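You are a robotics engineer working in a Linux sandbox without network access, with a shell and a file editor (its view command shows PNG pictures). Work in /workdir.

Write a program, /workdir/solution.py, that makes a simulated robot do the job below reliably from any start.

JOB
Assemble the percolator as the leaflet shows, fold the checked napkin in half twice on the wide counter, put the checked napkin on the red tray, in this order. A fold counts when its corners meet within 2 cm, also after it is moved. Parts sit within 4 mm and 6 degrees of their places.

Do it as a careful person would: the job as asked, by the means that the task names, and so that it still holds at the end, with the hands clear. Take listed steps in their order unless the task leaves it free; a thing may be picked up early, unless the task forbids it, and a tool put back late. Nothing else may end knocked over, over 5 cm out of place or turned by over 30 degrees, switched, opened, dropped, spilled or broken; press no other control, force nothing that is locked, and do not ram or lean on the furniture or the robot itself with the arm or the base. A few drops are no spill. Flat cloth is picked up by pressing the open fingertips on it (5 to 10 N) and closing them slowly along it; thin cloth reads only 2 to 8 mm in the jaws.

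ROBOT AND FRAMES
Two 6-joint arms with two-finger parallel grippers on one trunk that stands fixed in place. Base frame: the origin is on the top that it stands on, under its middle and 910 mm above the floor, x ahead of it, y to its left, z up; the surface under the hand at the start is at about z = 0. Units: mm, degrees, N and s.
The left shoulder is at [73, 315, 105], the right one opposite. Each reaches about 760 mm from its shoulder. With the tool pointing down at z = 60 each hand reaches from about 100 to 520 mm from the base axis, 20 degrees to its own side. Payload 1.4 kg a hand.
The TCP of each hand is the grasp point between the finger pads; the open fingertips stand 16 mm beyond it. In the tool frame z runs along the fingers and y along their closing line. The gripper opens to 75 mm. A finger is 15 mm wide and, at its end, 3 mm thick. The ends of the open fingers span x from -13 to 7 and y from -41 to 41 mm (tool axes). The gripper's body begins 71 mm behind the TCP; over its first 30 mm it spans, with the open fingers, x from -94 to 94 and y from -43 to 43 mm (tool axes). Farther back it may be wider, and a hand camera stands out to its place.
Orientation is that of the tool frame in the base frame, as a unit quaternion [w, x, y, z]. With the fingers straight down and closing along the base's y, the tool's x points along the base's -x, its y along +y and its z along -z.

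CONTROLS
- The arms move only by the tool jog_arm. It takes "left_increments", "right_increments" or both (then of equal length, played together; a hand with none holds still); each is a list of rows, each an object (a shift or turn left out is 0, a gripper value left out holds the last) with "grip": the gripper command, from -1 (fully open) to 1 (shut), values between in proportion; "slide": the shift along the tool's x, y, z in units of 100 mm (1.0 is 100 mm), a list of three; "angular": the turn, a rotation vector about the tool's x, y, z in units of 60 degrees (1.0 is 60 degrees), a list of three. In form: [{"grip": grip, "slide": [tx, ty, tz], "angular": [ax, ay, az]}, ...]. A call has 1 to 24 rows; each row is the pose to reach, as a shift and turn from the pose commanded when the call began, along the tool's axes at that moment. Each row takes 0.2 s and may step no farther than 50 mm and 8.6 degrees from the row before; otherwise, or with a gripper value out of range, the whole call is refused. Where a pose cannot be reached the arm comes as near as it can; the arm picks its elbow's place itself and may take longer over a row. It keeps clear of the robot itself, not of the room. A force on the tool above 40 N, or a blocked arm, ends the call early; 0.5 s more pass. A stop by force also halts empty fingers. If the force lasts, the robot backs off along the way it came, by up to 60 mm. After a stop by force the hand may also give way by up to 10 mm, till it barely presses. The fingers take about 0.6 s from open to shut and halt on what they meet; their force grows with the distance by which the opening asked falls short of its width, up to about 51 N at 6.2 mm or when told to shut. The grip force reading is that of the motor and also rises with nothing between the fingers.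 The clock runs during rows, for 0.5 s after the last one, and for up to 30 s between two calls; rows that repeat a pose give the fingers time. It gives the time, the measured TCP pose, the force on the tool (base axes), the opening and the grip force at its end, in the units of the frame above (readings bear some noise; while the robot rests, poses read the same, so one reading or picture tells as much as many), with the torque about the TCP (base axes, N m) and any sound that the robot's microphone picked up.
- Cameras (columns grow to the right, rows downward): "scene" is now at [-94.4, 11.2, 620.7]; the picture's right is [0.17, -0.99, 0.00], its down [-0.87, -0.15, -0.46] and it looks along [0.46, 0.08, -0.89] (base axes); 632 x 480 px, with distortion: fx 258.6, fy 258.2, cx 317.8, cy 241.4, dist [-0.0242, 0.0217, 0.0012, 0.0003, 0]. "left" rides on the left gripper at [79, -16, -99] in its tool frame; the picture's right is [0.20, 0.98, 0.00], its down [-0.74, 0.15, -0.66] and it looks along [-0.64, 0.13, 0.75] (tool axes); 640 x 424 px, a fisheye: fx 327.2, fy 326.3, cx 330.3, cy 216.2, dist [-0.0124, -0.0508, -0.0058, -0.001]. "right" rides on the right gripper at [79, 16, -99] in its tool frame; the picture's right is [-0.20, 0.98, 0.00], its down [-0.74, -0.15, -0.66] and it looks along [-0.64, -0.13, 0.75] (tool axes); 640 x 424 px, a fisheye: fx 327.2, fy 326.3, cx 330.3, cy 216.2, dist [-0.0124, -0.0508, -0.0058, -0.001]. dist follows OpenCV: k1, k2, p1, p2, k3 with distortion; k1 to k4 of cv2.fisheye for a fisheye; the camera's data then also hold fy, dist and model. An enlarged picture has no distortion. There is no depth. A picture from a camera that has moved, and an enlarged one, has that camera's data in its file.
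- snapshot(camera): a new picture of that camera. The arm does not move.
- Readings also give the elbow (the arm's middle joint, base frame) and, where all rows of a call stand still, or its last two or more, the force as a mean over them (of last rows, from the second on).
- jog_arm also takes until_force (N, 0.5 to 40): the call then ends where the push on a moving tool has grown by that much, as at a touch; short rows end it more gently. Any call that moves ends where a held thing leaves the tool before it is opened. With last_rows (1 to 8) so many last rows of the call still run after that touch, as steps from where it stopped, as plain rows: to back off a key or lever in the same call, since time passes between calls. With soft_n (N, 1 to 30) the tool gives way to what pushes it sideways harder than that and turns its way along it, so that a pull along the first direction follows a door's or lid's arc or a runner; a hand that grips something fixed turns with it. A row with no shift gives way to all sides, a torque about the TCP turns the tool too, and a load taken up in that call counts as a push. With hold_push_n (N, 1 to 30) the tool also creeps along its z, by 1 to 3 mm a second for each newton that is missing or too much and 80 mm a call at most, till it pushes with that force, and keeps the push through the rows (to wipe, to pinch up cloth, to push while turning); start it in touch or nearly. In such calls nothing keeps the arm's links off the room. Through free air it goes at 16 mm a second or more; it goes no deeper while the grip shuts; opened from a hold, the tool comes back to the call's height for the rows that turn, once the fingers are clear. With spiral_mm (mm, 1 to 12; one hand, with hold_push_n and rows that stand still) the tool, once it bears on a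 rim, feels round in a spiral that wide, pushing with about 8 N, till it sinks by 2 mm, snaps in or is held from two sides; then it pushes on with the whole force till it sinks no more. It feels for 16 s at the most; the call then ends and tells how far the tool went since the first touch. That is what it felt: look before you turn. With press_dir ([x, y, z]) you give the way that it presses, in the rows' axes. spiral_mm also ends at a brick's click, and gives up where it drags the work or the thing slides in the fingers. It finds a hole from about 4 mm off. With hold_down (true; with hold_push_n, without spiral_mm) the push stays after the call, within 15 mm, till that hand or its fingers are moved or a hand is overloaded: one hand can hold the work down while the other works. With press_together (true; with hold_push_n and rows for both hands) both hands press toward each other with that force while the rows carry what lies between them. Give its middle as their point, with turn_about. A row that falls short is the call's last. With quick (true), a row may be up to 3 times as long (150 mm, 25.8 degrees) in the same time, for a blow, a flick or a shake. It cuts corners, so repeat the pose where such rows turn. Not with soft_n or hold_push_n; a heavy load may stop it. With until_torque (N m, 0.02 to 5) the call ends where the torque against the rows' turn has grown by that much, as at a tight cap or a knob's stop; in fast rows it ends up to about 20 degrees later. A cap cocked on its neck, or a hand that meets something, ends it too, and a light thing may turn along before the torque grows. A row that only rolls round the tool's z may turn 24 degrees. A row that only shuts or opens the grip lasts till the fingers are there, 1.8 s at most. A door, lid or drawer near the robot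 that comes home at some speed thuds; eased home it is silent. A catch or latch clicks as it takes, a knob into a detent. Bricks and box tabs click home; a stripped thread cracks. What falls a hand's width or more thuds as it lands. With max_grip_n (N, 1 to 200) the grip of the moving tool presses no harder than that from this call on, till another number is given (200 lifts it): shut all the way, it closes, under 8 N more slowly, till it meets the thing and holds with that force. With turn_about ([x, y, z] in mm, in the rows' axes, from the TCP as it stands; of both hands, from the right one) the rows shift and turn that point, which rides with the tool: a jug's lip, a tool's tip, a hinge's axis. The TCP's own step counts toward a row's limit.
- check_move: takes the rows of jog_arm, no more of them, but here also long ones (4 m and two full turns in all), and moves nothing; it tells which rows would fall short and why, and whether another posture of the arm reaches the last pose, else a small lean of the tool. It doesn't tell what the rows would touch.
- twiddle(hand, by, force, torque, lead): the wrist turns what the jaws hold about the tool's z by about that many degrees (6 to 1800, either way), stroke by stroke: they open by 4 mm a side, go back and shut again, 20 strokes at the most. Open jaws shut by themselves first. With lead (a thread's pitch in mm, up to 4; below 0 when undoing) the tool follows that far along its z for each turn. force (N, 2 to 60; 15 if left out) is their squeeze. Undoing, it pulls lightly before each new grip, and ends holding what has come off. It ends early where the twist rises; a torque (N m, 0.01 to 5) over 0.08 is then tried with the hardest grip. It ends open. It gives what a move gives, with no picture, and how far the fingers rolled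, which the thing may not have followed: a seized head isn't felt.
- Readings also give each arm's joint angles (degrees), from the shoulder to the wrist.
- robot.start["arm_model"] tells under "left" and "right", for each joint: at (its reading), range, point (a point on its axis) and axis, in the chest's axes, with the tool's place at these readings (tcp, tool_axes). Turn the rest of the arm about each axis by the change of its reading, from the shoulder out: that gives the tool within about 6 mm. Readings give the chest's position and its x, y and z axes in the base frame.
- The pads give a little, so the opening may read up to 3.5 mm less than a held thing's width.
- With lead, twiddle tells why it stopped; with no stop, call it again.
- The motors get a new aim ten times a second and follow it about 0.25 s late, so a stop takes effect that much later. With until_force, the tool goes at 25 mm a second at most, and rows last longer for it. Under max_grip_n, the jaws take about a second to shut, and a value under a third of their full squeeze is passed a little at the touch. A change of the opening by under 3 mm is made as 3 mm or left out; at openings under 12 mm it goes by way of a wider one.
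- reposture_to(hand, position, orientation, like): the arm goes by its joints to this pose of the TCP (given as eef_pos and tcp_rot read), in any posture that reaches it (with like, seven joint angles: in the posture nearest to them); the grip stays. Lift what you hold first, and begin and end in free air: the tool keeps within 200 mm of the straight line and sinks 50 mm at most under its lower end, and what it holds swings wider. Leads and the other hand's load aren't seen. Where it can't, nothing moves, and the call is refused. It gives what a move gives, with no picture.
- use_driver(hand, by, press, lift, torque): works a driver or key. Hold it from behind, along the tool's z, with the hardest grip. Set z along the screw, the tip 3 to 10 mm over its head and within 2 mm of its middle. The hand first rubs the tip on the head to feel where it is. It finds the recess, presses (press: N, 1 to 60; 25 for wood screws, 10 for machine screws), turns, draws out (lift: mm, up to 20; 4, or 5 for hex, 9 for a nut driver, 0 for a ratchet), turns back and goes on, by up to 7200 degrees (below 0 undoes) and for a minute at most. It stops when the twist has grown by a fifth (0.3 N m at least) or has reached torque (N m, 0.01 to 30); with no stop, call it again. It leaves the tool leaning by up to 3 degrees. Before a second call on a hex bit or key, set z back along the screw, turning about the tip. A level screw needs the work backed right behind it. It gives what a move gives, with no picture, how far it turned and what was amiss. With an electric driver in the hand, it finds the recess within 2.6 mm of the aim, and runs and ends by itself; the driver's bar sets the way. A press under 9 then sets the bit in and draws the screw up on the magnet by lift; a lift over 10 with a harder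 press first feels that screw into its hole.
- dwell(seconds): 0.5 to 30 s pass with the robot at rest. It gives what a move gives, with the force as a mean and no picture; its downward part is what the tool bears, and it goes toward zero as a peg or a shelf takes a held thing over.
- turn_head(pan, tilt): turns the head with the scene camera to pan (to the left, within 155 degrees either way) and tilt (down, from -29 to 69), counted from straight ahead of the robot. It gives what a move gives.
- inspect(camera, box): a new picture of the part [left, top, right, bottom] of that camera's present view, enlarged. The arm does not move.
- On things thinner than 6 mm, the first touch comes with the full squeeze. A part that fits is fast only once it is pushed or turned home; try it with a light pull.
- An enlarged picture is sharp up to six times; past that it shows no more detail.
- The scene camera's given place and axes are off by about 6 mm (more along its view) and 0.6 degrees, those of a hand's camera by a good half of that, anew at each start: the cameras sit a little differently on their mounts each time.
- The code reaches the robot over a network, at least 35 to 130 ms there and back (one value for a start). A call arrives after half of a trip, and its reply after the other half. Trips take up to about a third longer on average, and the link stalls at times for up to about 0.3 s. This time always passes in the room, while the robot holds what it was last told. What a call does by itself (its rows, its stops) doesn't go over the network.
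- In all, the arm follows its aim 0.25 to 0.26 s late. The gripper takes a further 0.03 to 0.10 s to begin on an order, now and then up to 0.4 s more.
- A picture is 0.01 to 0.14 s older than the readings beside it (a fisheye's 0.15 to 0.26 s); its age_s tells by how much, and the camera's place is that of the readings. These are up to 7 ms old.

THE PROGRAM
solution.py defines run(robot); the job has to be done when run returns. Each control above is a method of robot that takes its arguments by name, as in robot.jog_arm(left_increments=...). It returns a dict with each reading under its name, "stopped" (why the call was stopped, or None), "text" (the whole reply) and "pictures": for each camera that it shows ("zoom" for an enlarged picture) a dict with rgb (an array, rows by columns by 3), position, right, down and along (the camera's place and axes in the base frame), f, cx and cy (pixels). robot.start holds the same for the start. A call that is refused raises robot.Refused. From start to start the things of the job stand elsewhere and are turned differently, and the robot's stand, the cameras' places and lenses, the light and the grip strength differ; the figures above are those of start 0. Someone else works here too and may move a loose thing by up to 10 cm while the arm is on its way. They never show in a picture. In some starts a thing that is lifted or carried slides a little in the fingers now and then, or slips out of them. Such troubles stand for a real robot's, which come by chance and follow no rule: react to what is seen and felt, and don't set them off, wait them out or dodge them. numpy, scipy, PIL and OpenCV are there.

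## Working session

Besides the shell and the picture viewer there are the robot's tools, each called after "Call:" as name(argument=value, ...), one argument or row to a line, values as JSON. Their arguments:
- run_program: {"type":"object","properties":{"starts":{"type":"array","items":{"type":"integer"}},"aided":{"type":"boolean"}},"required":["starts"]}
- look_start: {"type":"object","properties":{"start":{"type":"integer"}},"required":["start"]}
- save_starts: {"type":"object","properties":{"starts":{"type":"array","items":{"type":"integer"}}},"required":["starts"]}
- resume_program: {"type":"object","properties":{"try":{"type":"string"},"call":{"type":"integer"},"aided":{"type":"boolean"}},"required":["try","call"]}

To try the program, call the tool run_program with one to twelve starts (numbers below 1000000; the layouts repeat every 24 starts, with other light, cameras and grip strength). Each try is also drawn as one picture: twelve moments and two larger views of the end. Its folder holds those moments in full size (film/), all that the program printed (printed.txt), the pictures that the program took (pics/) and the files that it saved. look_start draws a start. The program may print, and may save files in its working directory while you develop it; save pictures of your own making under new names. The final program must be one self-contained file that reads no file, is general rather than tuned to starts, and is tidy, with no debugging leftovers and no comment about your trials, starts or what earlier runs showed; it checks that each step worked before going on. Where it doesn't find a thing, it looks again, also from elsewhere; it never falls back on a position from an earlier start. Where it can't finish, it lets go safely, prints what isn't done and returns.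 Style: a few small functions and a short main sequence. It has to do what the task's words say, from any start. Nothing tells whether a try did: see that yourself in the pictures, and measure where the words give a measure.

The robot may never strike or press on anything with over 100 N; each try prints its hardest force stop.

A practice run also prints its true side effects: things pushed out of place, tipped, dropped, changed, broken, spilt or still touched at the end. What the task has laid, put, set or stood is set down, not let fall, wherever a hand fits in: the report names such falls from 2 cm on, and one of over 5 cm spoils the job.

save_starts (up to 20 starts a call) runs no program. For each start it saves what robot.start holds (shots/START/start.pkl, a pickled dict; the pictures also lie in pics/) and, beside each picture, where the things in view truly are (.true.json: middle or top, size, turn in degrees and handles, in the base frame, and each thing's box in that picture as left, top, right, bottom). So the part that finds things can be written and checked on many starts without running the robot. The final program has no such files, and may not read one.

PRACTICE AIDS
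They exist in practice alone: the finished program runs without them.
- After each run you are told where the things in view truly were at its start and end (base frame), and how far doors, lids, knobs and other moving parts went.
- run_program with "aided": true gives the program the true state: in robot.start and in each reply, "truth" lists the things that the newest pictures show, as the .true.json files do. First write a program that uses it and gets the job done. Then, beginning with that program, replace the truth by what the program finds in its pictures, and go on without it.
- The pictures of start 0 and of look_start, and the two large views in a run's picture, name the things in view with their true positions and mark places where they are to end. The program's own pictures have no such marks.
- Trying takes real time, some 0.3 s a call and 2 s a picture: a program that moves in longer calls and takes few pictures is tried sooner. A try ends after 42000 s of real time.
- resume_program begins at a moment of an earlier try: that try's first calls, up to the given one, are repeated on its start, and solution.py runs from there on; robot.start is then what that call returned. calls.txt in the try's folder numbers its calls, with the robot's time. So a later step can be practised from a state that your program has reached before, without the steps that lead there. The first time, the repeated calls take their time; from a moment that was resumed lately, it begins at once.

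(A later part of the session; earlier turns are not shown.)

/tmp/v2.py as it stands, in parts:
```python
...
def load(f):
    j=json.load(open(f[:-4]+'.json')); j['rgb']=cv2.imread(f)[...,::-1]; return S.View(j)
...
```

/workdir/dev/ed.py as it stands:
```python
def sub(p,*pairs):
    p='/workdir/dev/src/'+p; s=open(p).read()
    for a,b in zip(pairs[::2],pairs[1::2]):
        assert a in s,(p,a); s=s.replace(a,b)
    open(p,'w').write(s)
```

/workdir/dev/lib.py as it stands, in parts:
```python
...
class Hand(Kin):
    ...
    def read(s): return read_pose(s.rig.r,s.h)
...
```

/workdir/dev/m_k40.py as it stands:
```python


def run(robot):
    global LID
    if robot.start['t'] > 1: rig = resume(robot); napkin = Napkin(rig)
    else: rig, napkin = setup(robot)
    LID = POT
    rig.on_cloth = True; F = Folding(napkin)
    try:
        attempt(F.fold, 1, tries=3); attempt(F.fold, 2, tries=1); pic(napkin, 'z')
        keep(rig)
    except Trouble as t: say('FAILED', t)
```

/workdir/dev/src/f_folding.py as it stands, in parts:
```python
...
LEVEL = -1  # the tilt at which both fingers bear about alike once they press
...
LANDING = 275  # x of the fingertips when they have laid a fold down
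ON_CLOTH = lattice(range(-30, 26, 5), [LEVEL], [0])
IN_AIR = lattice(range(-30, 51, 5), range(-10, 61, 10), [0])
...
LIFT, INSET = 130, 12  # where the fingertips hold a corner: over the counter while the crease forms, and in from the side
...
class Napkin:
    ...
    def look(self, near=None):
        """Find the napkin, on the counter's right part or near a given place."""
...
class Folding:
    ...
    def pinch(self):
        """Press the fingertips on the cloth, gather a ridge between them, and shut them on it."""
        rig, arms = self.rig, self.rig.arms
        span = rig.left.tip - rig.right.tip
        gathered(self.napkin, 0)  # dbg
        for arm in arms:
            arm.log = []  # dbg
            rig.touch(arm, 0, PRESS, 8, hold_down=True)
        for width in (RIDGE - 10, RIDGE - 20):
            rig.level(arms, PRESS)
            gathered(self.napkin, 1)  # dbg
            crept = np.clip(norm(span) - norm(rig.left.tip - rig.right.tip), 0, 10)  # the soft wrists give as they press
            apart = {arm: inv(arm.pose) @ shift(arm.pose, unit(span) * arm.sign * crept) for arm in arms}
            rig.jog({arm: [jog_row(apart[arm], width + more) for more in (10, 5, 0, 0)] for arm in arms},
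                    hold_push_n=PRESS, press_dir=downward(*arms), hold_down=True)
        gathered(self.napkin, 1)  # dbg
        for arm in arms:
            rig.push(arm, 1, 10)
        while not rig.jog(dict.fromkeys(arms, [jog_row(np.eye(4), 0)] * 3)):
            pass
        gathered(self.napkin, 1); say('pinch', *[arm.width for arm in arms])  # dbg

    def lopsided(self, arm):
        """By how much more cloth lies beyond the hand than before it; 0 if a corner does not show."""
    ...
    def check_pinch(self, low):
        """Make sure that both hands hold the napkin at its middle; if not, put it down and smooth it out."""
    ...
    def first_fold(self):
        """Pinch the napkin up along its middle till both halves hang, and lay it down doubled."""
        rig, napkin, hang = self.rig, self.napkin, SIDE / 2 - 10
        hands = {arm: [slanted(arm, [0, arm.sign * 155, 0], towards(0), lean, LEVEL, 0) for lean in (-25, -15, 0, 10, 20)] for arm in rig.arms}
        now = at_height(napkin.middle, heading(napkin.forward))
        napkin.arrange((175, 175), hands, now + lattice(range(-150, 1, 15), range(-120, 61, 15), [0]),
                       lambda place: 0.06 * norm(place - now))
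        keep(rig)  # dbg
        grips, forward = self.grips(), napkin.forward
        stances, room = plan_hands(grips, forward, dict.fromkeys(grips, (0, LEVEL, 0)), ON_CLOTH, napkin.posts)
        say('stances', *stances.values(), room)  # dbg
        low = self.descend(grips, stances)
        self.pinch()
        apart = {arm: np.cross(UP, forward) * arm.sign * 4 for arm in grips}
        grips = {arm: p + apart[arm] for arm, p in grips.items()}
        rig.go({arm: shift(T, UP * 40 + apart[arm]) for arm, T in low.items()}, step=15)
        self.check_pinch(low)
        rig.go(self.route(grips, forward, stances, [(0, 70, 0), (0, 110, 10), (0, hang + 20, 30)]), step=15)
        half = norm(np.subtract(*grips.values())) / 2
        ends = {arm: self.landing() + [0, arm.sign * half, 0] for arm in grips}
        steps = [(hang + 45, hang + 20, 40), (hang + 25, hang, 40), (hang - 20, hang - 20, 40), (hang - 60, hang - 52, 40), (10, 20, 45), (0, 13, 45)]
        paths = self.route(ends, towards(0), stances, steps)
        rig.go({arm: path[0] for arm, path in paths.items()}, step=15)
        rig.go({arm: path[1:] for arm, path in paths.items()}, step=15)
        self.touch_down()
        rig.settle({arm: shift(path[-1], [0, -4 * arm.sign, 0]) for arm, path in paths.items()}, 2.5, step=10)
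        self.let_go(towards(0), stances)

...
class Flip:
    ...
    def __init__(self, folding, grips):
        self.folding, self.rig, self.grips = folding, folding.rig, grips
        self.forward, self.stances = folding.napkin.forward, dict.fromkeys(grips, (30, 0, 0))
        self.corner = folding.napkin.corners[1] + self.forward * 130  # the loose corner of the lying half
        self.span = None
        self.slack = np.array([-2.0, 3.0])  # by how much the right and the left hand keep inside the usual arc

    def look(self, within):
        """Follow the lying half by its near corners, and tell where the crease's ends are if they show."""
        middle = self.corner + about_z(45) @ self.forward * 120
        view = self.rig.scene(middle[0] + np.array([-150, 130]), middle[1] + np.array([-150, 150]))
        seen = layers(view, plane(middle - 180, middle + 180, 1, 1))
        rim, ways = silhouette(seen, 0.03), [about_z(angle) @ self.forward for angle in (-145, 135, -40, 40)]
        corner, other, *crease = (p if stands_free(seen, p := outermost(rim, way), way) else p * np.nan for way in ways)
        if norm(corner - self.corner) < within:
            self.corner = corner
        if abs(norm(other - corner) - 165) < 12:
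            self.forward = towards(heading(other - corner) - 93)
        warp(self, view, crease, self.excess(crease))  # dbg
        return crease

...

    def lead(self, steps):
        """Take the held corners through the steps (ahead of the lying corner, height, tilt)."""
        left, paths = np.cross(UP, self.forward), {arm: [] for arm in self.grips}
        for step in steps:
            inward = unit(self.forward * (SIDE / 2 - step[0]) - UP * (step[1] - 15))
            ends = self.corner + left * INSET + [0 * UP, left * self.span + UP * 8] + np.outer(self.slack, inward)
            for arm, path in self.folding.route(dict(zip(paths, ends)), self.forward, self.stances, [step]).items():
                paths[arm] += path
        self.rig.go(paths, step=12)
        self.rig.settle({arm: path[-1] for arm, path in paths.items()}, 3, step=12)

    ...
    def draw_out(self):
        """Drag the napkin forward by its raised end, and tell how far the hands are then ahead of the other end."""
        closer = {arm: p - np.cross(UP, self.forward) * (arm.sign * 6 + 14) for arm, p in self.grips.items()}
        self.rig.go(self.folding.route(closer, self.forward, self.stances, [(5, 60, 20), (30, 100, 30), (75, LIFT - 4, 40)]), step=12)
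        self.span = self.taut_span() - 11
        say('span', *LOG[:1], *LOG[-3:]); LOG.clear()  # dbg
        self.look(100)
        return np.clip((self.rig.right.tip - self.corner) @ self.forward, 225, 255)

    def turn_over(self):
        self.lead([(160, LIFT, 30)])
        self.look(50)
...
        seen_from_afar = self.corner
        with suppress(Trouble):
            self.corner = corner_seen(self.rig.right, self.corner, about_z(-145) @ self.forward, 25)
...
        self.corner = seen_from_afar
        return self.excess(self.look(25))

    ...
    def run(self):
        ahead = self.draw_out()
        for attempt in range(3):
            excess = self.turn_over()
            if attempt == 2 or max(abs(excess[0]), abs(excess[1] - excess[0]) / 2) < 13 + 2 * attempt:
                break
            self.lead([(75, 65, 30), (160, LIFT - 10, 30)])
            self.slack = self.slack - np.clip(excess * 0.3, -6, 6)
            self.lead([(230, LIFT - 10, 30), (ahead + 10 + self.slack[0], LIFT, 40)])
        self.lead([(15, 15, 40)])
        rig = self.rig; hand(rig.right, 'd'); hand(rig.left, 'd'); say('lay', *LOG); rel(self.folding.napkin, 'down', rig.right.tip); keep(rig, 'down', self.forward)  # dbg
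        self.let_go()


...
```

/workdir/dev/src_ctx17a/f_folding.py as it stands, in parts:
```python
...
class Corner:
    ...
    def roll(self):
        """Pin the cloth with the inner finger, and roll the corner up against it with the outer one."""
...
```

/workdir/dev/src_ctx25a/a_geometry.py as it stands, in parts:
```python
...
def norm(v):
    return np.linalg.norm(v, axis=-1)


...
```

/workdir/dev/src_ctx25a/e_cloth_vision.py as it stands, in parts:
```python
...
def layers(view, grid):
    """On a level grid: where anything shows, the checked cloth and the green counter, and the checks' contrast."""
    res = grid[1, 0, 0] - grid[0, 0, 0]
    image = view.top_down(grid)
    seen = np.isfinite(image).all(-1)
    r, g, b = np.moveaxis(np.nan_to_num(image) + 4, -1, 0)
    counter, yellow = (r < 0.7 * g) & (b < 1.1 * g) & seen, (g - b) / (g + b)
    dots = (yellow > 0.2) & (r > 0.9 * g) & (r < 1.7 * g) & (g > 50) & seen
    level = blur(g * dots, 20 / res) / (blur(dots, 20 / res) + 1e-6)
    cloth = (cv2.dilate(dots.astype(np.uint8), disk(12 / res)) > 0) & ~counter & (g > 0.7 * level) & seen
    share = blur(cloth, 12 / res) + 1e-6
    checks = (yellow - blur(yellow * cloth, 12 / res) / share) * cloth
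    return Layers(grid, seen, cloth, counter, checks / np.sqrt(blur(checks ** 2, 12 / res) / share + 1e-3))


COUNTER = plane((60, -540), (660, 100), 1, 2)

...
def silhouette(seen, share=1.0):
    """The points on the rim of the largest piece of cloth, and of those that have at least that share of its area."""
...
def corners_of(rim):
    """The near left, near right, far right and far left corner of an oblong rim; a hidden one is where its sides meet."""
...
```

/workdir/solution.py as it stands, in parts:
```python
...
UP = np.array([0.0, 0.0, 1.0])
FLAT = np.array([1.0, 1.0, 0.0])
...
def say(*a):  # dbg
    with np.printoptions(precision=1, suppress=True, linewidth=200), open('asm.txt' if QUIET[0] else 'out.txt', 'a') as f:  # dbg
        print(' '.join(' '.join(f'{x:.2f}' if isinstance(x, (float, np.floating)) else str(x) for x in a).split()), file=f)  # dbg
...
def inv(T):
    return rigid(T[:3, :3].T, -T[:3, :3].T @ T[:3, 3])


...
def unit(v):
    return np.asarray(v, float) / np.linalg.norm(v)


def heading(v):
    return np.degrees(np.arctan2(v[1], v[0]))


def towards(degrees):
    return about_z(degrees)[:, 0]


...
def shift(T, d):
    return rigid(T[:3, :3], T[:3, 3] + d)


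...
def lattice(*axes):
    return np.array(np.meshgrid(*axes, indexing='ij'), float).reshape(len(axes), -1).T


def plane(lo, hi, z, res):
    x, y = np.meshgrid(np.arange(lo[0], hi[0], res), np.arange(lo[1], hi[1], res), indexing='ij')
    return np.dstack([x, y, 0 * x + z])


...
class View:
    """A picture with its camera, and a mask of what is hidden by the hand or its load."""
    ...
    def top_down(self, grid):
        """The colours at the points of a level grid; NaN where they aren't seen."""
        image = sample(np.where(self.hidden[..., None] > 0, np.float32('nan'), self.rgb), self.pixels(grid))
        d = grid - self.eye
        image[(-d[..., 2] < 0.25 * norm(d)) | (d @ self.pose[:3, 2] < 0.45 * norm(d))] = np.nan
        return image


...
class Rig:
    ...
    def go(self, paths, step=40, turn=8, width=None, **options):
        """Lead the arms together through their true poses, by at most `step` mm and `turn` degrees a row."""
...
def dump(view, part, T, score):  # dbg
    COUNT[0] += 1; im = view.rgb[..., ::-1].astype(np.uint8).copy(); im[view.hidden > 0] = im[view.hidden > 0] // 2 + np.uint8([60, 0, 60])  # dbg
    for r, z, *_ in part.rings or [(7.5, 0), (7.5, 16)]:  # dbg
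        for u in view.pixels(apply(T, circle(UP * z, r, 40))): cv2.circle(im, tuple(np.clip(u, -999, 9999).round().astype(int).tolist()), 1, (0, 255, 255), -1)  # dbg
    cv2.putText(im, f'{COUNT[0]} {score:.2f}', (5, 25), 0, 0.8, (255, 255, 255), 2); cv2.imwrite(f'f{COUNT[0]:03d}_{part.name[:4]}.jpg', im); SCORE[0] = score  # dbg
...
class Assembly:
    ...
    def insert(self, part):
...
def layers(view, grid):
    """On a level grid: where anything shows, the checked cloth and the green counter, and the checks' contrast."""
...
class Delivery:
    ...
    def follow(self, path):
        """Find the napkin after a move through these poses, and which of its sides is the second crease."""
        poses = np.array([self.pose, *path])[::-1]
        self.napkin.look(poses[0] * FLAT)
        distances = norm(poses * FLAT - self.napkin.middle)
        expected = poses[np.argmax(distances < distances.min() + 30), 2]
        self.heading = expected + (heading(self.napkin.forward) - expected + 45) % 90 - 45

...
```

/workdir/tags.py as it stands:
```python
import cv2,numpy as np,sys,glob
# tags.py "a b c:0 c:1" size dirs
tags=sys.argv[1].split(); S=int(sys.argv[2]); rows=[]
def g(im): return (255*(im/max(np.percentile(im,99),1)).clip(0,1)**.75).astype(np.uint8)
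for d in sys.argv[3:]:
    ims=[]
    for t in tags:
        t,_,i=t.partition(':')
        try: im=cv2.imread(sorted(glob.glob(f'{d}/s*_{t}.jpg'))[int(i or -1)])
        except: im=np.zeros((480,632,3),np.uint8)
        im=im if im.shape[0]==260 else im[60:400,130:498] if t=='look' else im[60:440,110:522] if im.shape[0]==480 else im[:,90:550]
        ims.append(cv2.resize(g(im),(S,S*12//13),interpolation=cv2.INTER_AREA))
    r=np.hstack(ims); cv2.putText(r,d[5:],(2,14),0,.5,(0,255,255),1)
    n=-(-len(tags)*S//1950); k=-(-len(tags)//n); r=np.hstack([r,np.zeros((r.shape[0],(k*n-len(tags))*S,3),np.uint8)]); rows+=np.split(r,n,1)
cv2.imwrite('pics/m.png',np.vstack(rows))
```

View /workdir/pics/m.png

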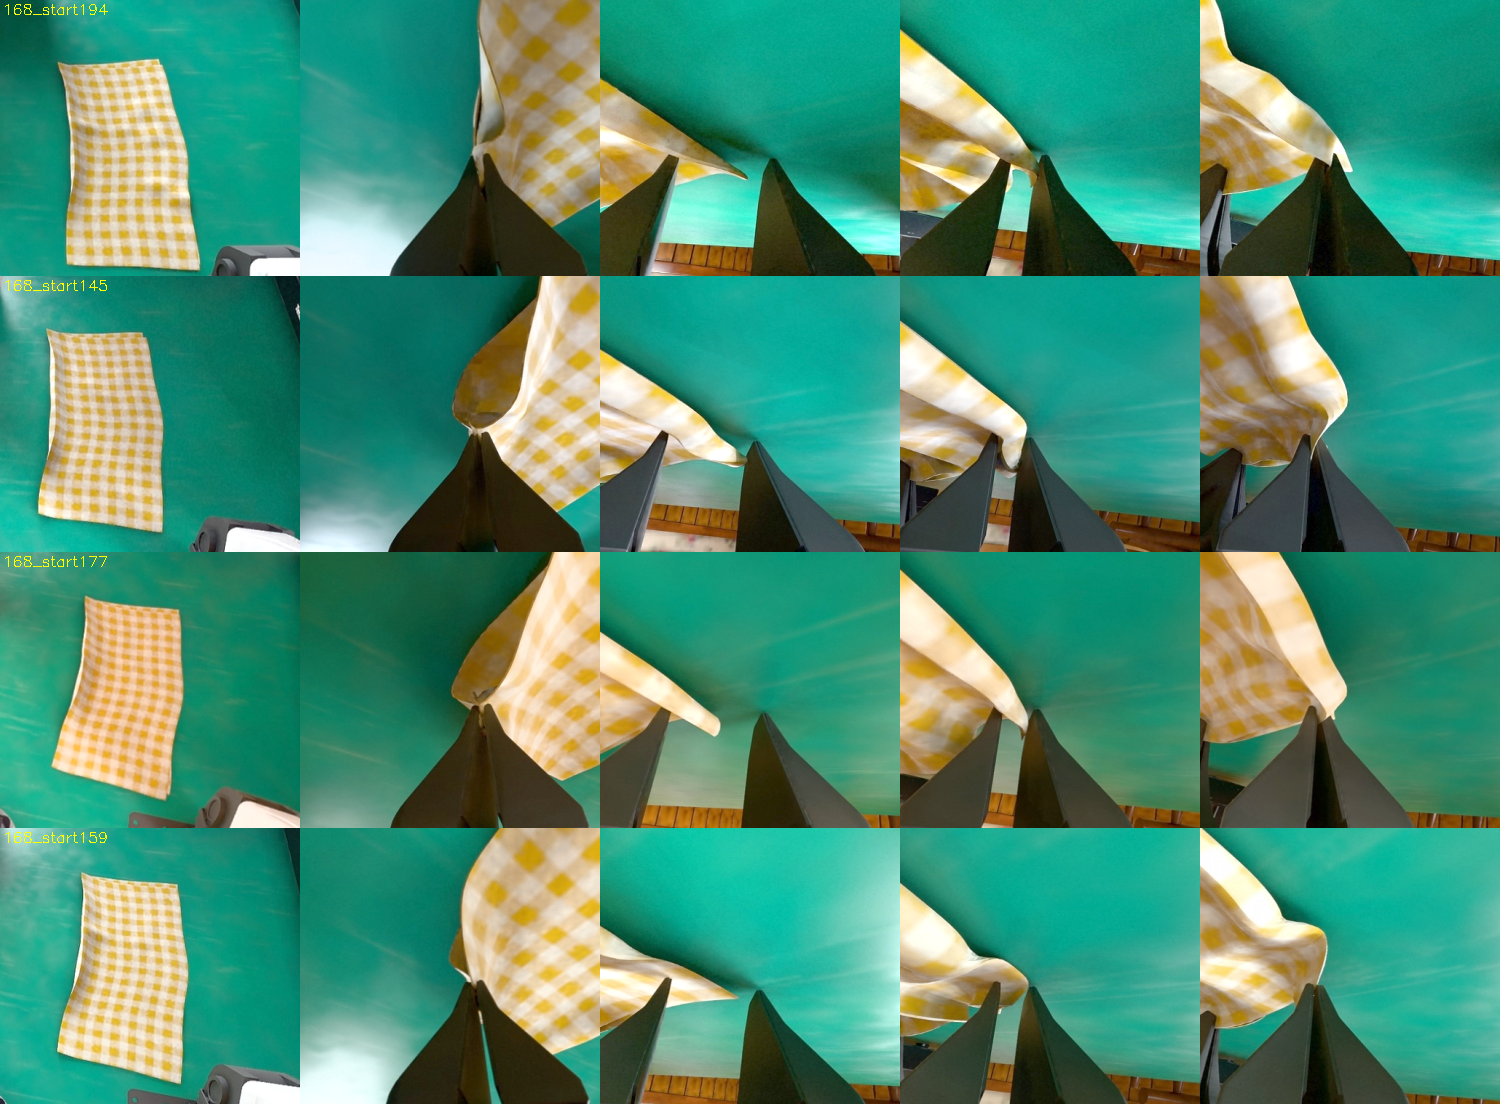

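```bash
cd /workdir && for s in 205 164; do grep -h "^gath l\|^stances\|^arr\|^span\|^scrape l" runs/168_start$s/out.txt | cut -c1-130; done; for s in 215 167 214 194 168 145 159 177 171 176; do echo $s $(grep -h "^stances" runs/168_start$s/out.txt | cut -c9-14) $(grep -h "^gath l" runs/168_start$s/out.txt | cut -c8-130); done; python3 tags.py "u:1 u:2 u:3 u:4 u:5" 330 runs/168_start{205,164}
```

```text
arr 425 -165 -5 11 > 424 -135 -5 14
stances [25. -1. 0.] [ 0. -1. 0.] 14.47
gath l e0.2 t-1.3 8,8,1/-6 16,14,6/-7 23,14,3/-9 44,19,-3/-9 19,-11,-40/3 asym 0
arr 331 -197 91 -25 > 295 -180 0 22
arr 298 -177 -1 21 > 295 -180 0 22
arr 367 -204 -9 -10 > 367 -233 -9 16
arr 366 -234 -8 11 > 367 -233 -9 16
stances [10. -1. 0.] [-30. -1. 0.] 18.88
gath l e1.1 t-1.1 -0,2,1/-2 8,4,1/-5 16,7,-2/-6 31,9,-8/-9 11,-10,-29/9 asym -2
arr 372 -251 -8 9 > 372 -235 -7 15
stances [15. -1. 0.] [-30. -1. 0.] 14.67
gath l e3.7 t-1.3 3,4,-1/-4 10,7,-4/-12 16,8,-6/-15 31,9,-9/-16 12,-8,-24/8 asym -4
arr 359 -263 -9 -10 > 299 -218 -9 14
arr 297 -223 -9 13 > 299 -218 -9 14
stances [ 5. -1. 0.] [-30. -1. 0.] 18.88
gath l e8.1 t-0.9 0,1,1/-0 9,3,-1/-5 16,4,-5/-8 46,5,-14/-9 33,-4,-27/6 asym -2
arr 333 -183 96 -53 > 295 -180 0 21
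arr 299 -176 -2 20 > 295 -180 0 21
scrape l [2,6,(-27,6,5),(-55,33,-8)] 2.00 46
span 96 104 107 109+0.9
215 [-10. e0.0 t-0.9 -1,2,0/0 6,2,-5/0 10,2,-11/0 23,3,-19/-0 24,1,-25/2 asym -3
167 [-10. e1.2 t-0.8 -1,2,1/0 6,3,-4/0 12,3,-11/0 24,4,-19/0 25,1,-21/3 asym 0
214 [ 0. - e3.6 t-1.0 -2,-1,0/-1 5,0,-7/-1 12,1,-11/-2 26,1,-19/-2 29,-2,-22/3 asym 3
194 [10. - e1.4 t-0.7 8,5,7/-10 16,9,6/-13 23,11,3/-14 37,11,-4/-14 15,-9,-26/7 asym 3
168 [10. - e-3.0 t-1.4 1,2,0/-5 8,4,-0/-9 14,7,-3/-13 24,8,-17/-15 6,-7,-31/8 asym -4
145 [20. - e0.3 t-0.8 5,6,5/-15 13,8,5/-25 16,8,1/-25 27,8,-14/-25 12,-4,-24/14 asym -5
159 [ 5. - e4.0 t-0.8 0,-2,0/0 5,-0,-5/-3 12,1,-7/-4 27,3,-16/-6 21,-4,-22/6 asym -1
177 [ 0. - e0.5 t-0.8 -1,-0,0/0 5,1,-7/-0 11,2,-10/-3 24,3,-17/-3 23,-1,-23/5 asym 1
171 [ 0. - e0.9 t-1.1 1,1,0/-1 7,1,-7/-1 12,1,-13/-2 26,0,-21/-3 31,2,-23/2 asym 3
176 [ 0. - e0.9 t-1.0 -2,-0,0/-0 4,0,-5/-4 11,1,-10/-7 24,1,-17/-7 26,-0,-19/7 asym 6
```

View /workdir/pics/m.png

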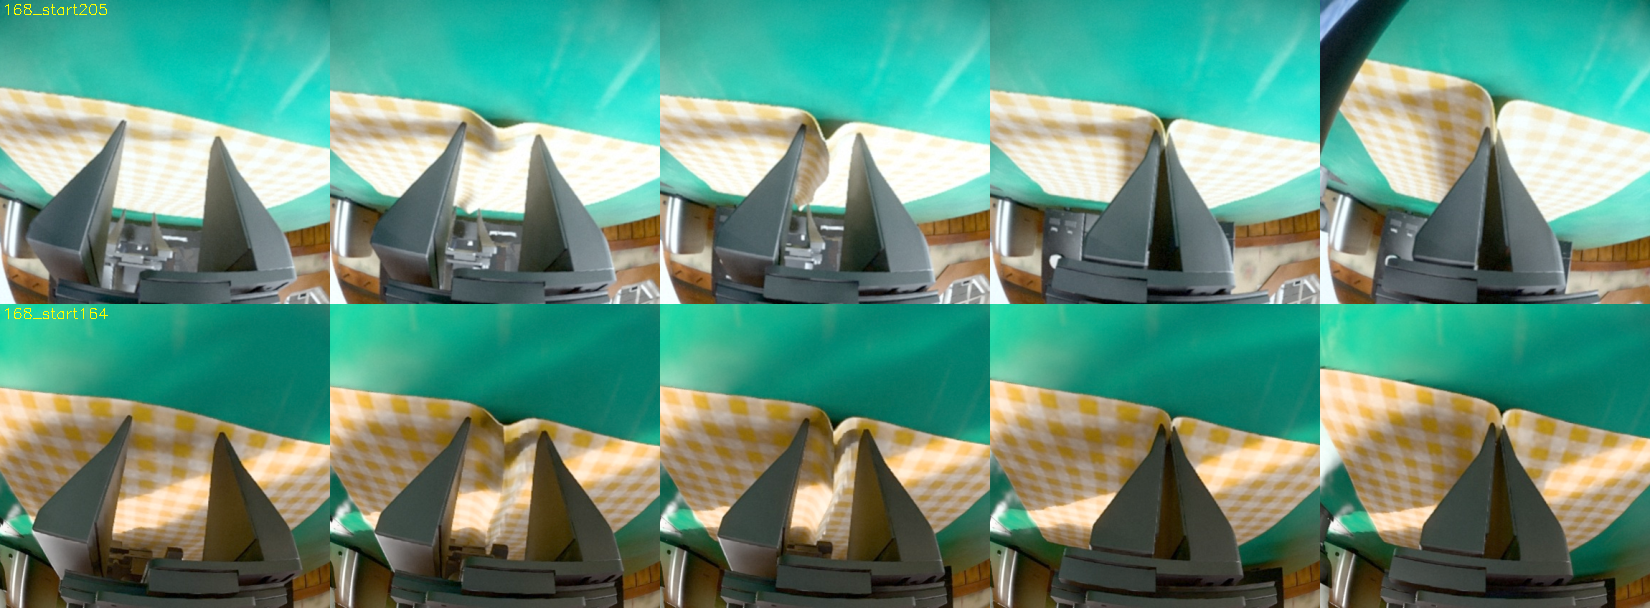

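```bash
cd /workdir && python3 - <<'E'
import cv2,glob,numpy as np
def g(im): return cv2.resize((255*(im/np.percentile(im,99)).clip(0,1)**.8).astype(np.uint8),(480,330))
d='runs/168_start205'; L=sorted(glob.glob(d+'/s*_look.jpg')); U=sorted(glob.glob(d+'/s*_u.jpg')); print([x[-13:] for x in L],U[5][-10:], sorted(glob.glob(d+'/film/*'))[:6])
ims=[cv2.imread(f) for f in (L[2],U[5],glob.glob(d+'/s*_e.jpg')[0],L[3])]
d='runs/168_start164'; L=sorted(glob.glob(d+'/s*_look.jpg')); U=sorted(glob.glob(d+'/s*_u.jpg'))
ims+=[cv2.imread(f) for f in (U[5],L[-2],sorted(glob.glob(d+'/s*_c.jpg'))[-1],sorted(glob.glob(d+'/pics/*right.png'))[-3])]
ims=[g(i) for i in ims]; cv2.imwrite('pics/m.png',np.vstack([np.hstack(ims[:4]),np.hstack(ims[4:])]))
E
sed -n 4,16p runs/168_start205/out.txt | cut -c1-200
```

```text
['s004_look.jpg', 's013_look.jpg', 's016_look.jpg', 's063_look.jpg', 's064_look.jpg', 's112_look.jpg'] s049_u.jpg ['runs/168_start205/film/00_0s.png', 'runs/168_start205/film/01_19s.png', 'runs/168_start205/film/02_41s.png', 'runs/168_start205/film/03_62s.png', 'runs/168_start205/film/04_83s.png', 'runs/168_start205/film/05_103s.png']
arr 425 -165 -5 11 > 424 -135 -5 14
stances [25. -1. 0.] [ 0. -1. 0.] 14.47
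mount right [-1.6 1.6 -1.8] 0.34
touch left 2.32
touch right 0.43
pinch 1.90 2.20
gath l e0.2 t-1.3 8,8,1/-6 16,14,6/-7 23,14,3/-9 44,19,-3/-9 19,-11,-40/3 asym 0
gath r e-2.0 t-1.1 1,5,0/0 8,5,-4/4 15,8,-7/7 23,8,-19/8 20,-3,-33/-0 asym -2
lopsided 0 -7.78
touch left 7.00
touch right 5.05
look [ 331. -197.] 1 [160. 350.] gaps 37 19 [[-4,-19],[30,-21]] z 25 # 63
look [ 331. -197.] 1 [160. 350.] gaps 37 19 [[-4,-19],[30,-21]] z 25 # 64
```

View /workdir/pics/m.png

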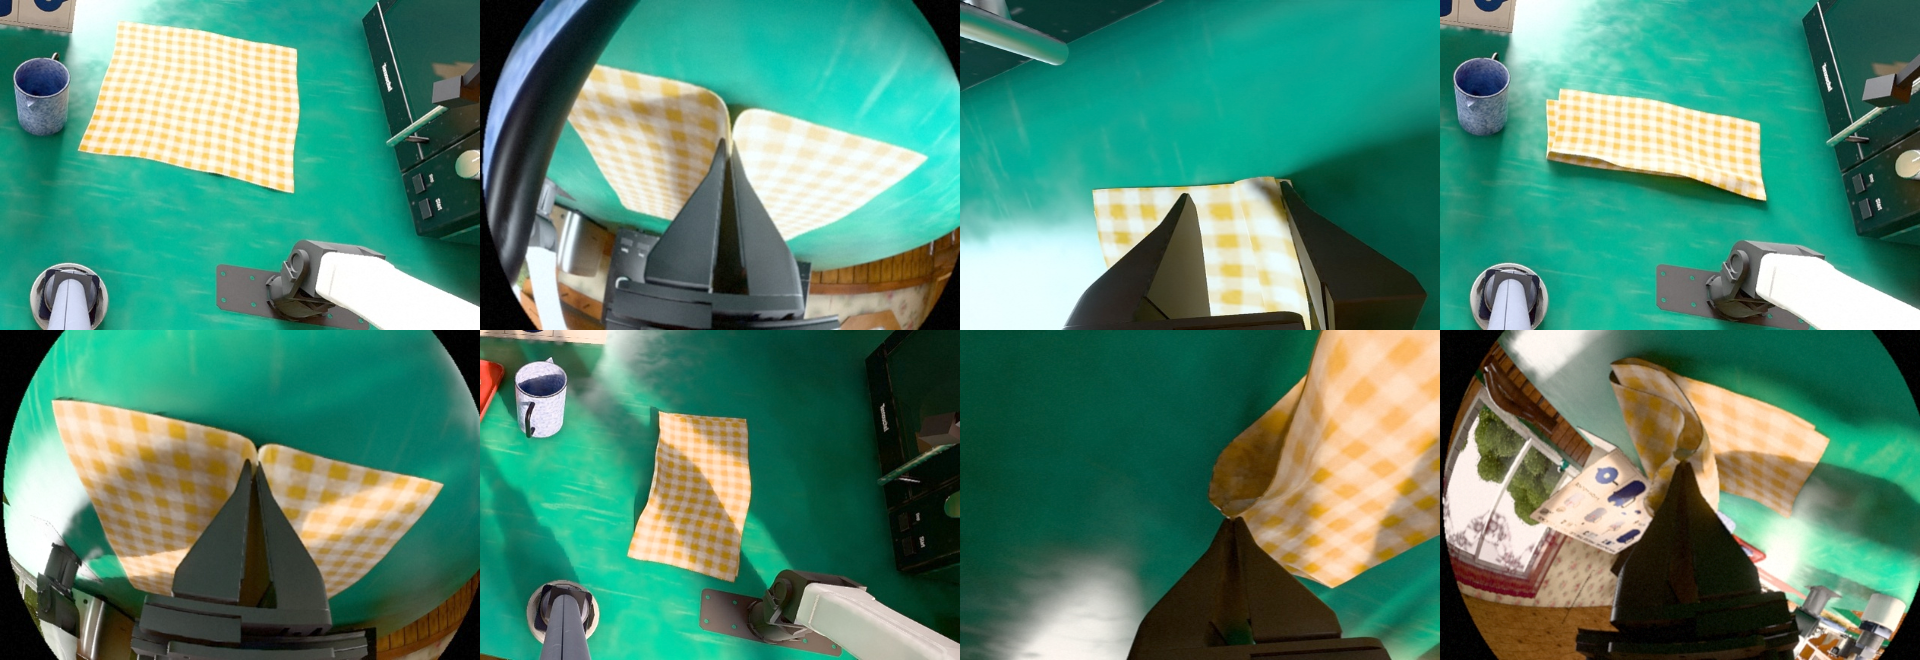

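```bash
cd /workdir && python3 - <<'E'
import sys; sys.path.insert(0,'dev')
from ed import sub
sub('f_folding.py',
"ON_CLOTH = lattice(range(-30, 26, 5), [LEVEL], [0])","ON_CLOTH = lattice(range(-30, 11, 5), [LEVEL], [0])",
"for lean in (-25, -15, 0, 10, 20)]","for lean in (-10, 0, -25, 10)]",
'''        """Press the fingertips on the cloth, gather a ridge between them, and shut them on it."""
        rig, arms = self.rig, self.rig.arms
        span = rig.left.tip - rig.right.tip
''','''        """Press the fingertips on the cloth, gather a ridge between them, shut them on it, and raise it."""
        rig, arms = self.rig, self.rig.arms
        span, parted = rig.left.tip - rig.right.tip, 0
''',
'''            apart = {arm: inv(arm.pose)''','''            parted += crept
            apart = {arm: inv(arm.pose)''',
'''say('pinch', *[arm.width for arm in arms])  # dbg
''','''say('pinch', *[arm.width for arm in arms])  # dbg
        rig.go({arm: shift(arm.pose, UP * 45 + unit(span) * arm.sign * (3 - parted)) for arm in arms}, step=15)
''',
'''        apart = {arm: np.cross(UP, forward) * arm.sign * 4 for arm in grips}
        grips = {arm: p + apart[arm] for arm, p in grips.items()}
        rig.go({arm: shift(T, UP * 40 + apart[arm]) for arm, T in low.items()}, step=15)
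        self.check_pinch(low)
''','''        self.check_pinch(low)
        grips = {arm: p + np.cross(UP, forward) * arm.sign * 4 for arm, p in grips.items()}
''',
# flip
'''        self.span = None
''','''        self.span = self.skew = None  # between the hands, and of their line to the lying half
''',
'''            self.forward = towards(heading(other - corner) - 93)
''','''            self.forward = towards(heading(other - corner) - 93)
        self.found = np.isfinite(corner).all()
''',
'''            ends = self.corner + left * INSET + [''','''            ends = self.corner + left * (INSET + self.skew * step[0]) + [''',
'''    def lead(self, steps):''','''    def follow(self, within):
        """Look, and keep to the line on which the cloth trails, as a pull to the side would turn the lying half."""
        self.look(within)
        offset = self.rig.right.tip - self.corner
        self.skew = offset @ np.cross(UP, self.forward) / (offset @ self.forward) - INSET / 135
        return offset @ self.forward

    def lead(self, steps):''',
'''        self.look(100)
        return np.clip((self.rig.right.tip - self.corner) @ self.forward, 225, 255)
''','''        return np.clip(self.follow(100), 225, 255)
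''',
'''        self.look(50)
        self.lead([(110, 100, 30), (70, 66, 40)])
        seen_from_afar = self.corner
''','''        self.follow(50)
        self.lead([(113, 99, 30), (73, 65, 40)])
''',
'''        self.lead([(38, 35, 40), (17, 15, (20, 40))])
        self.corner = seen_from_afar
''','''        self.lead([(39, 34, 40), (17, 15, (20, 40))])
''',
'''< 13 + 2 * attempt:''','''< 16:''',
'''self.lead([(15, 15, 40)])''','''self.lead([(16, 15, 40)])''')
sub('f_folding.py','''        self.found = np.isfinite(corner).all()
''','')
E
python3 dev/build.py dev/m_k40.py; python3 dev/rooms.py | cut -d'|' -f2 > /tmp/r2.txt; paste <(seq 0 23) /tmp/r2.txt | tr '\t\n' ' ;'
cat > /tmp/t.py <<'E'
import sys,json,glob; sys.path.insert(0,'/workdir')
from solution import *
f=sorted(glob.glob('/workdir/runs/168_start164/pics/*_left.png')); U=sorted(glob.glob('/workdir/runs/168_start164/s*_u.jpg'))[5]; n=int(U[-9:-6])
p=[x for x in f if int(x.split('/')[-1][:3])<=n][-1]; J=json.load(open(p[:-4]+'.json')); J['rgb']=cv2.imread(p)[...,::-1]; v=View(J); c=v.eye*FLAT
s=layers(v,plane(c-[220,200,0],c+[220,60,0],1,1)); im=np.nan_to_num(v.top_down(s.grid)); cv2.imwrite('/workdir/pics/m.png',np.hstack([im[...,::-1],s.cloth[...,None]*np.ones(3)*255]).astype(np.uint8))
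E
python3 /tmp/t.py
```

```text
1845 lines
0  -3 > 387 -247 1 16 ;1  -20 > 355 -286 8 5 ;2  -199 > 317 -204 -2 15 ;3  21 > 386 -164 20 21 ;4  21 > 370 -198 3 21 ;5  20 > 348 -195 14 20 ;6  -21 > 290 -142 0 16 ;7  -20 > 295 -189 8 15 ;8  -8 > 280 -251 10 16 ;9  -8 > 340 -159 6 19 ;10  20 > 369 -123 -4 21 ;11  -13 > 320 -176 7 19 ;12  6 > 324 -228 1 19 ;13  9 > 421 -136 -5 17 ;14  -199 > 296 -237 -5 13 ;15  -35 > 312 -182 -11 6 ;16  4 > 303 -245 0 20 ;17  1 > 380 -207 10 18 ;18  19 > 371 -252 7 19 ;19  -8 > 291 -142 0 19 ;20  8 > 298 -200 -9 9 ;21  -14 > 291 -293 -2 14 ;22  -3 > 291 -158 2 18 ;23  -13 > 290 -202 0 5 ;
```

View /workdir/pics/m.png

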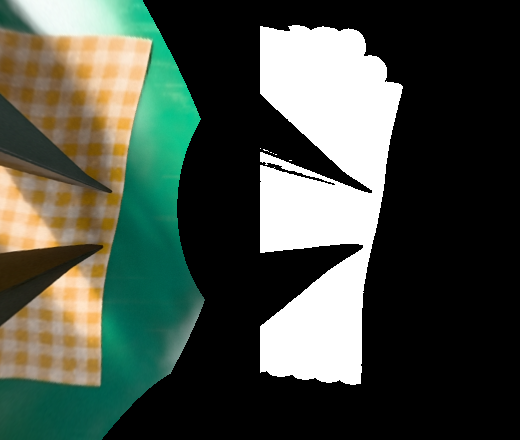

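```bash
cd /workdir && cat >> /tmp/t.py <<'E'
for a in (im[45:75,110:145],im[340:375,20:90],im[120:150,80:120]):
    r,g,b=a.reshape(-1,3).T+4; y=(g-b)/(g+b); print(np.percentile(g,[5,50,95]).round(),np.percentile(r/g,[5,50,95]).round(2),np.percentile(y,[5,50,75,95]).round(2))
# survey over many starts: r/g of the yellow checks in hand pictures
import re
R=[]
for d in sorted(glob.glob('/workdir/runs/16[1-8]_*'))+sorted(glob.glob('/workdir/runs/1[45][37]_*')):
  for t in 'cC':
    fs=glob.glob(d+f'/s*_{t}.jpg')
    if not fs: continue
    b,g,r=np.moveaxis(cv2.imread(fs[0])[20:200].astype(float)+4,-1,0); y=(g-b)/(g+b); m=(r>.9*g)&(g>30)
    if m.sum()>3000: k=m&(y>np.percentile(y[m],80)); R.append((np.median((r/g)[k]),np.median(y[k]),np.percentile(g[k],10),d[14:]+t))
for i in range(3): S=sorted(R,key=lambda x:x[i]); print([(round(x[i],2),x[3]) for x in (S[-5:] if i==0 else S[:5])])
E
python3 /tmp/t.py | sed 's/np.float64//g'
```

```text
[199. 218. 235.] [1.09 1.16 1.26] [0.05 0.09 0.14 0.18]
[119. 143. 167.] [1.09 1.18 1.33] [0.04 0.11 0.19 0.37]
[ 87. 112. 193.] [1.12 1.25 1.42] [0.07 0.17 0.28 0.63]
[((1.53), '161_start171C'), ((1.54), '167_start174C'), ((1.56), '168_start164c'), ((1.58), '143_start149C'), ((1.59), '161_start171c')]
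[((0.31), '166_start170C'), ((0.36), '143_start145C'), ((0.36), '168_start168C'), ((0.37), '143_start153C'), ((0.37), '161_start170C')]
[((37.0), '157_start157C'), ((41.0), '161_start174c'), ((41.0), '165_start209c'), ((41.0), '168_start164c'), ((42.0), '166_start174c')]
```

```bash
cd /workdir && cat > /tmp/t2.py <<'E'
import sys,json,glob,pickle; sys.path.insert(0,'/workdir')
from solution import *
out={}
for d in sorted(glob.glob('/workdir/runs/16[1-8]_*'))+sorted(glob.glob('/workdir/runs/1[45][37]_*')):
    for f in sorted(glob.glob(d+'/s*_look.jpg'))[1:4:2]:
        n=int(f.split('/')[-1][1:4]); ps=[p for p in sorted(glob.glob(d+'/pics/*_zoom.png')) if int(p.split('/')[-1][:3])==n]
        if not ps: continue
        J=json.load(open(ps[0][:-4]+'.json')); J['rgb']=cv2.imread(ps[0])[...,::-1]; s=layers(View(J),COUNTER)
        with suppress(Trouble): out[f]=(corners_of(silhouette(s)),s.cloth.sum())
if sys.argv[1]=='a': pickle.dump(out,open('/tmp/o.pkl','wb'))
else:
    old=pickle.load(open('/tmp/o.pkl','rb')); print(len(out),len(old))
    for f in out:
        if f in old and (np.abs(out[f][0]-old[f][0]).max()>3 or out[f][1]-old[f][1]>400): print(f[14:],np.abs(out[f][0]-old[f][0]).max().round(),out[f][1]-old[f][1])
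E
python3 /tmp/t2.py a; python3 - <<'E'
import sys; sys.path.insert(0,'dev')
from ed import sub
sub('e_cloth_vision.py',"dots = (yellow > 0.2) & (r > 0.9 * g) & (r < 1.7 * g) & (g > 50) & seen","dots = (yellow > np.interp(g, (170, 200), (0.2, 0.11))) & (r > 0.9 * g) & (r < 1.8 * g) & (g > 50) & seen")
E
python3 dev/build.py dev/m_k40.py; python3 /tmp/t2.py b
```

```text
1845 lines
6 6
161_start168/s102_look.jpg 104.0 2431
161_start176/s097_look.jpg 5.0 111
165_start213/s1073_look.jpg 26.0 71
```

```bash
cd /workdir && cat > /tmp/t2.py <<'E'
import sys,json,glob,pickle,inspect; sys.path.insert(0,'/workdir')
import solution as S
from solution import *
from multiprocessing import Pool
src=open('/workdir/dev/src_ctx25a/e_cloth_vision.py').read(); G=dict(vars(S)); exec(src[:src.index('COUNTER =')],G)
def one(d):
    res=[]
    for f in sorted(glob.glob(d+'/s*_look.jpg'))[1:4:2]:
        n=int(f.split('/')[-1][1:].split('_')[0]); ref=cv2.resize(cv2.imread(f),(32,24),interpolation=cv2.INTER_AREA).astype(float)
        ps=[p for p in sorted(glob.glob(d+'/pics/*_zoom.png')) if abs(int(p.split('/')[-1].split('_')[0])-n)<=1 and np.abs(cv2.resize(cv2.imread(p),(32,24),interpolation=cv2.INTER_AREA)-ref).mean()<3]
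        if not ps: continue
        J=json.load(open(ps[0][:-4]+'.json')); J['rgb']=cv2.imread(ps[0])[...,::-1]; v=View(J); a,b=G['layers'](v,COUNTER),layers(v,COUNTER)
        with suppress(Trouble):
            e=np.abs(corners_of(silhouette(a))-corners_of(silhouette(b))).max(); im=np.nan_to_num(v.top_down(COUNTER))[...,::-1].astype(np.uint8).copy(); im[b.cloth&~a.cloth]=(0,0,255); im[a.cloth&~b.cloth]=(255,0,0); res.append((e,f[14:],im[::-1,::-1]))
    return res
with Pool(4) as p: R=sum(p.map(one,sorted(glob.glob('/workdir/runs/16[1-8]_*'))+sorted(glob.glob('/workdir/runs/1[45][37]_*'))),[])
R.sort(key=lambda r:-r[0]); print(len(R),[(round(r[0]),r[1][:12]) for r in R[:8]]); cv2.imwrite('/workdir/pics/m.png',np.hstack([r[2] for r in R[:5]]))
E
python3 /tmp/t2.py
```

```text
0 []Traceback (most recent call last):
  File "/tmp/t2.py", line 17, in <module>
    R.sort(key=lambda r:-r[0]); print(len(R),[(round(r[0]),r[1][:12]) for r in R[:8]]); cv2.imwrite('/workdir/pics/m.png',np.hstack([r[2] for r in R[:5]]))
                                                                                                                          ~~~~~~~~~^^^^^^^^^^^^^^^^^^^^^^^
    return _nx.concatenate(arrs, 1, dtype=dtype, casting=casting)
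           ~~~~~~~~~~~~~~~^^^^^^^^^^^^^^^^^^^^^^^^^^^^^^^^^^^^^^^
ValueError: need at least one array to concatenate
```

View /workdir/pics/m.png

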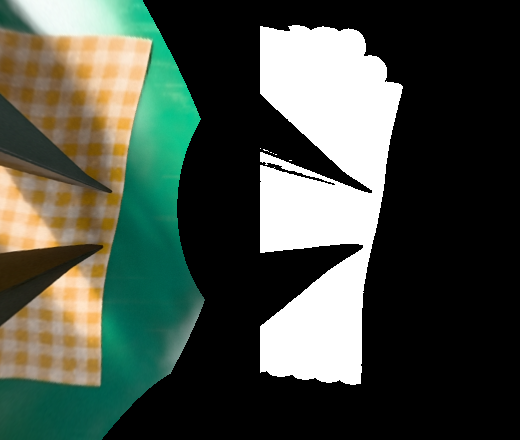

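```bash
cd /workdir && python3 - <<'E'
s=open('/tmp/t2.py').read()
s=s.replace("abs(int(p.split('/')[-1].split('_')[0])-n)<=1","-25<=int(p.split('/')[-1].split('_')[0])-n<=25").replace("+sorted(glob.glob('/workdir/runs/1[45][37]_*'))","")
open('/tmp/t2.py','w').write(s)
E
ls runs/168_start164/pics | head -24 | grep png | tr '\n' ' '; python3 /tmp/t2.py 2>&1 | tail -1
```

```text
000_left.png 000_right.png 000_scene.png 005_zoom.png 008_left.png 009_left.png 012_left.png 016_zoom.png 017_zoom.png 018_zoom.png 019_zoom.png 020_zoom.png 113 [(13, '161_start183'), (13, '161_start175'), (13, '164_start198'), (11, '164_start196'), (11, '161_start172'), (6, '166_start207'), (6, '167_start207'), (6, '168_start168')]
```

View /workdir/pics/m.png

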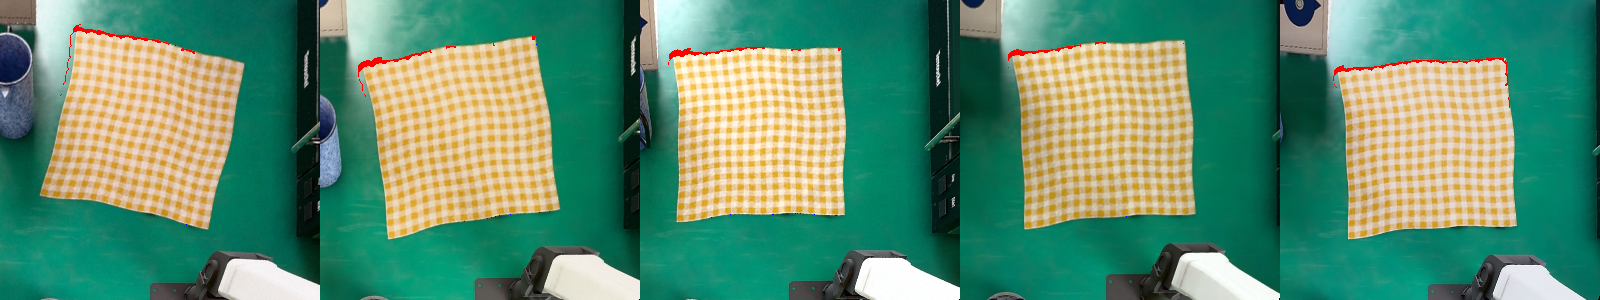

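```bash
cd /workdir && python3 - <<'E'
s=open('/tmp/t2.py').read()
s=s.replace("[1:4:2]","[1:2]").replace("res.append((e,f[14:],im[::-1,::-1]))","ed=lambda q:norm((c:=corners_of(silhouette(q)))-np.roll(c,1,0)); im=np.nan_to_num(v.top_down(COUNTER))[...,::-1].astype(np.uint8).copy(); cv2.drawContours(im,cv2.findContours(b.cloth.astype(np.uint8),0,1)[0],-1,(0,0,255)); res.append((abs(ed(b)-336).max(),f[14:],im[::-1,::-1],ed(a),ed(b)))")
s+="\nfor k in (3,4): A=np.array([r[k] for r in R]); print(A.mean(0).round(1),A.std(0).round(1),A.min(0).round(),A.max(0).round())\n"
open('/tmp/t2.py','w').write(s)
E
python3 /tmp/t2.py 2>&1 | tail -3
```

```text
56 [(21, '161_start176'), (21, '168_start176'), (19, '161_start175'), (18, '166_start206'), (18, '164_start195'), (17, '164_start196'), (17, '161_start171'), (16, '164_start192')]
[341.9 341.4 337.2 340.1] [7.2 4.9 6.5 5.6] [326. 333. 323. 330.] [357. 354. 353. 354.]
[343.3 341.4 339.  341.3] [6.6 4.9 5.6 5.7] [333. 333. 327. 331.] [357. 354. 353. 355.]
```

View /workdir/pics/m.png

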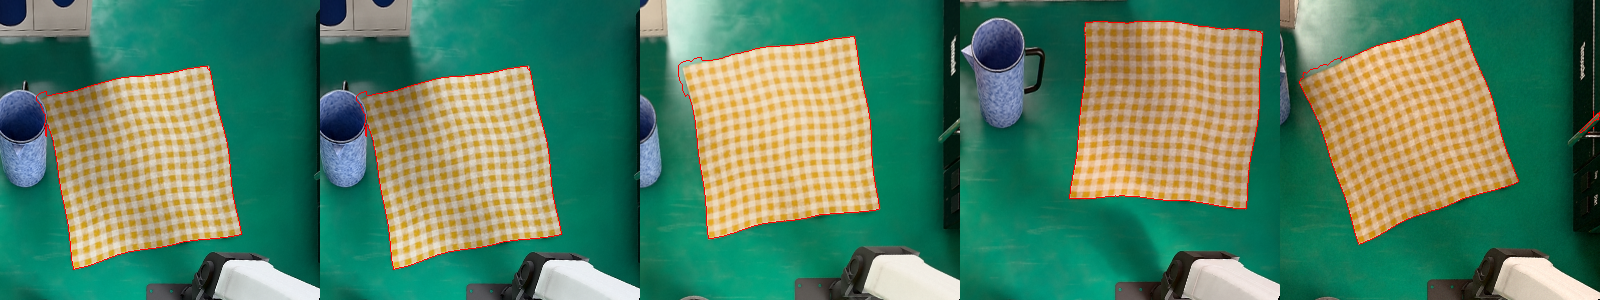

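```bash
cd /workdir && python3 - <<'E'
import sys; sys.path.insert(0,'dev')
from ed import sub
sub('e_cloth_vision.py',"    counter, yellow = (r < 0.7 * g) & (b < 1.1 * g) & seen, (g - b) / (g + b)\n","    glare, yellow = np.clip((g - 120) / 80, 0, 1), (g - b) / (g + b)\n    counter = (r < (0.75 + 0.2 * glare) * g) & (b < 1.1 * g) & seen\n",
"(yellow > np.interp(g, (170, 200), (0.2, 0.11)))","(yellow > 0.2 - 0.09 * glare ** 2)")
s=open('/tmp/t2.py').read()
s=s.replace("abs(ed(b)-336).max()","abs(ed(b)[0]-ed(b)[2]-3)+abs(ed(b)[1]-ed(b)[3])+(a.cloth&~b.cloth).sum()/50"); s+="\nfor k in (3,4): A=np.array([r[k] for r in R]); print((A[:,0]-A[:,2]).mean().round(1),(A[:,0]-A[:,2]).std().round(1))\n"
open('/tmp/t2.py','w').write(s)
E
python3 dev/build.py dev/m_k40.py; python3 /tmp/t2.py 2>&1 | tail -5
```

```text
1846 lines
56 [(20, '161_start176'), (20, '168_start176'), (16, '161_start174'), (16, '166_start174'), (15, '167_start174'), (14, '166_start205'), (14, '168_start164'), (14, '168_start205')]
[341.9 341.4 337.2 340.1] [7.2 4.9 6.5 5.6] [326. 333. 323. 330.] [357. 354. 353. 354.]
[341.3 340.6 338.5 339.6] [6.  4.8 5.6 5.6] [330. 331. 328. 331.] [356. 354. 353. 354.]
4.7 5.3
2.7 3.4
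```

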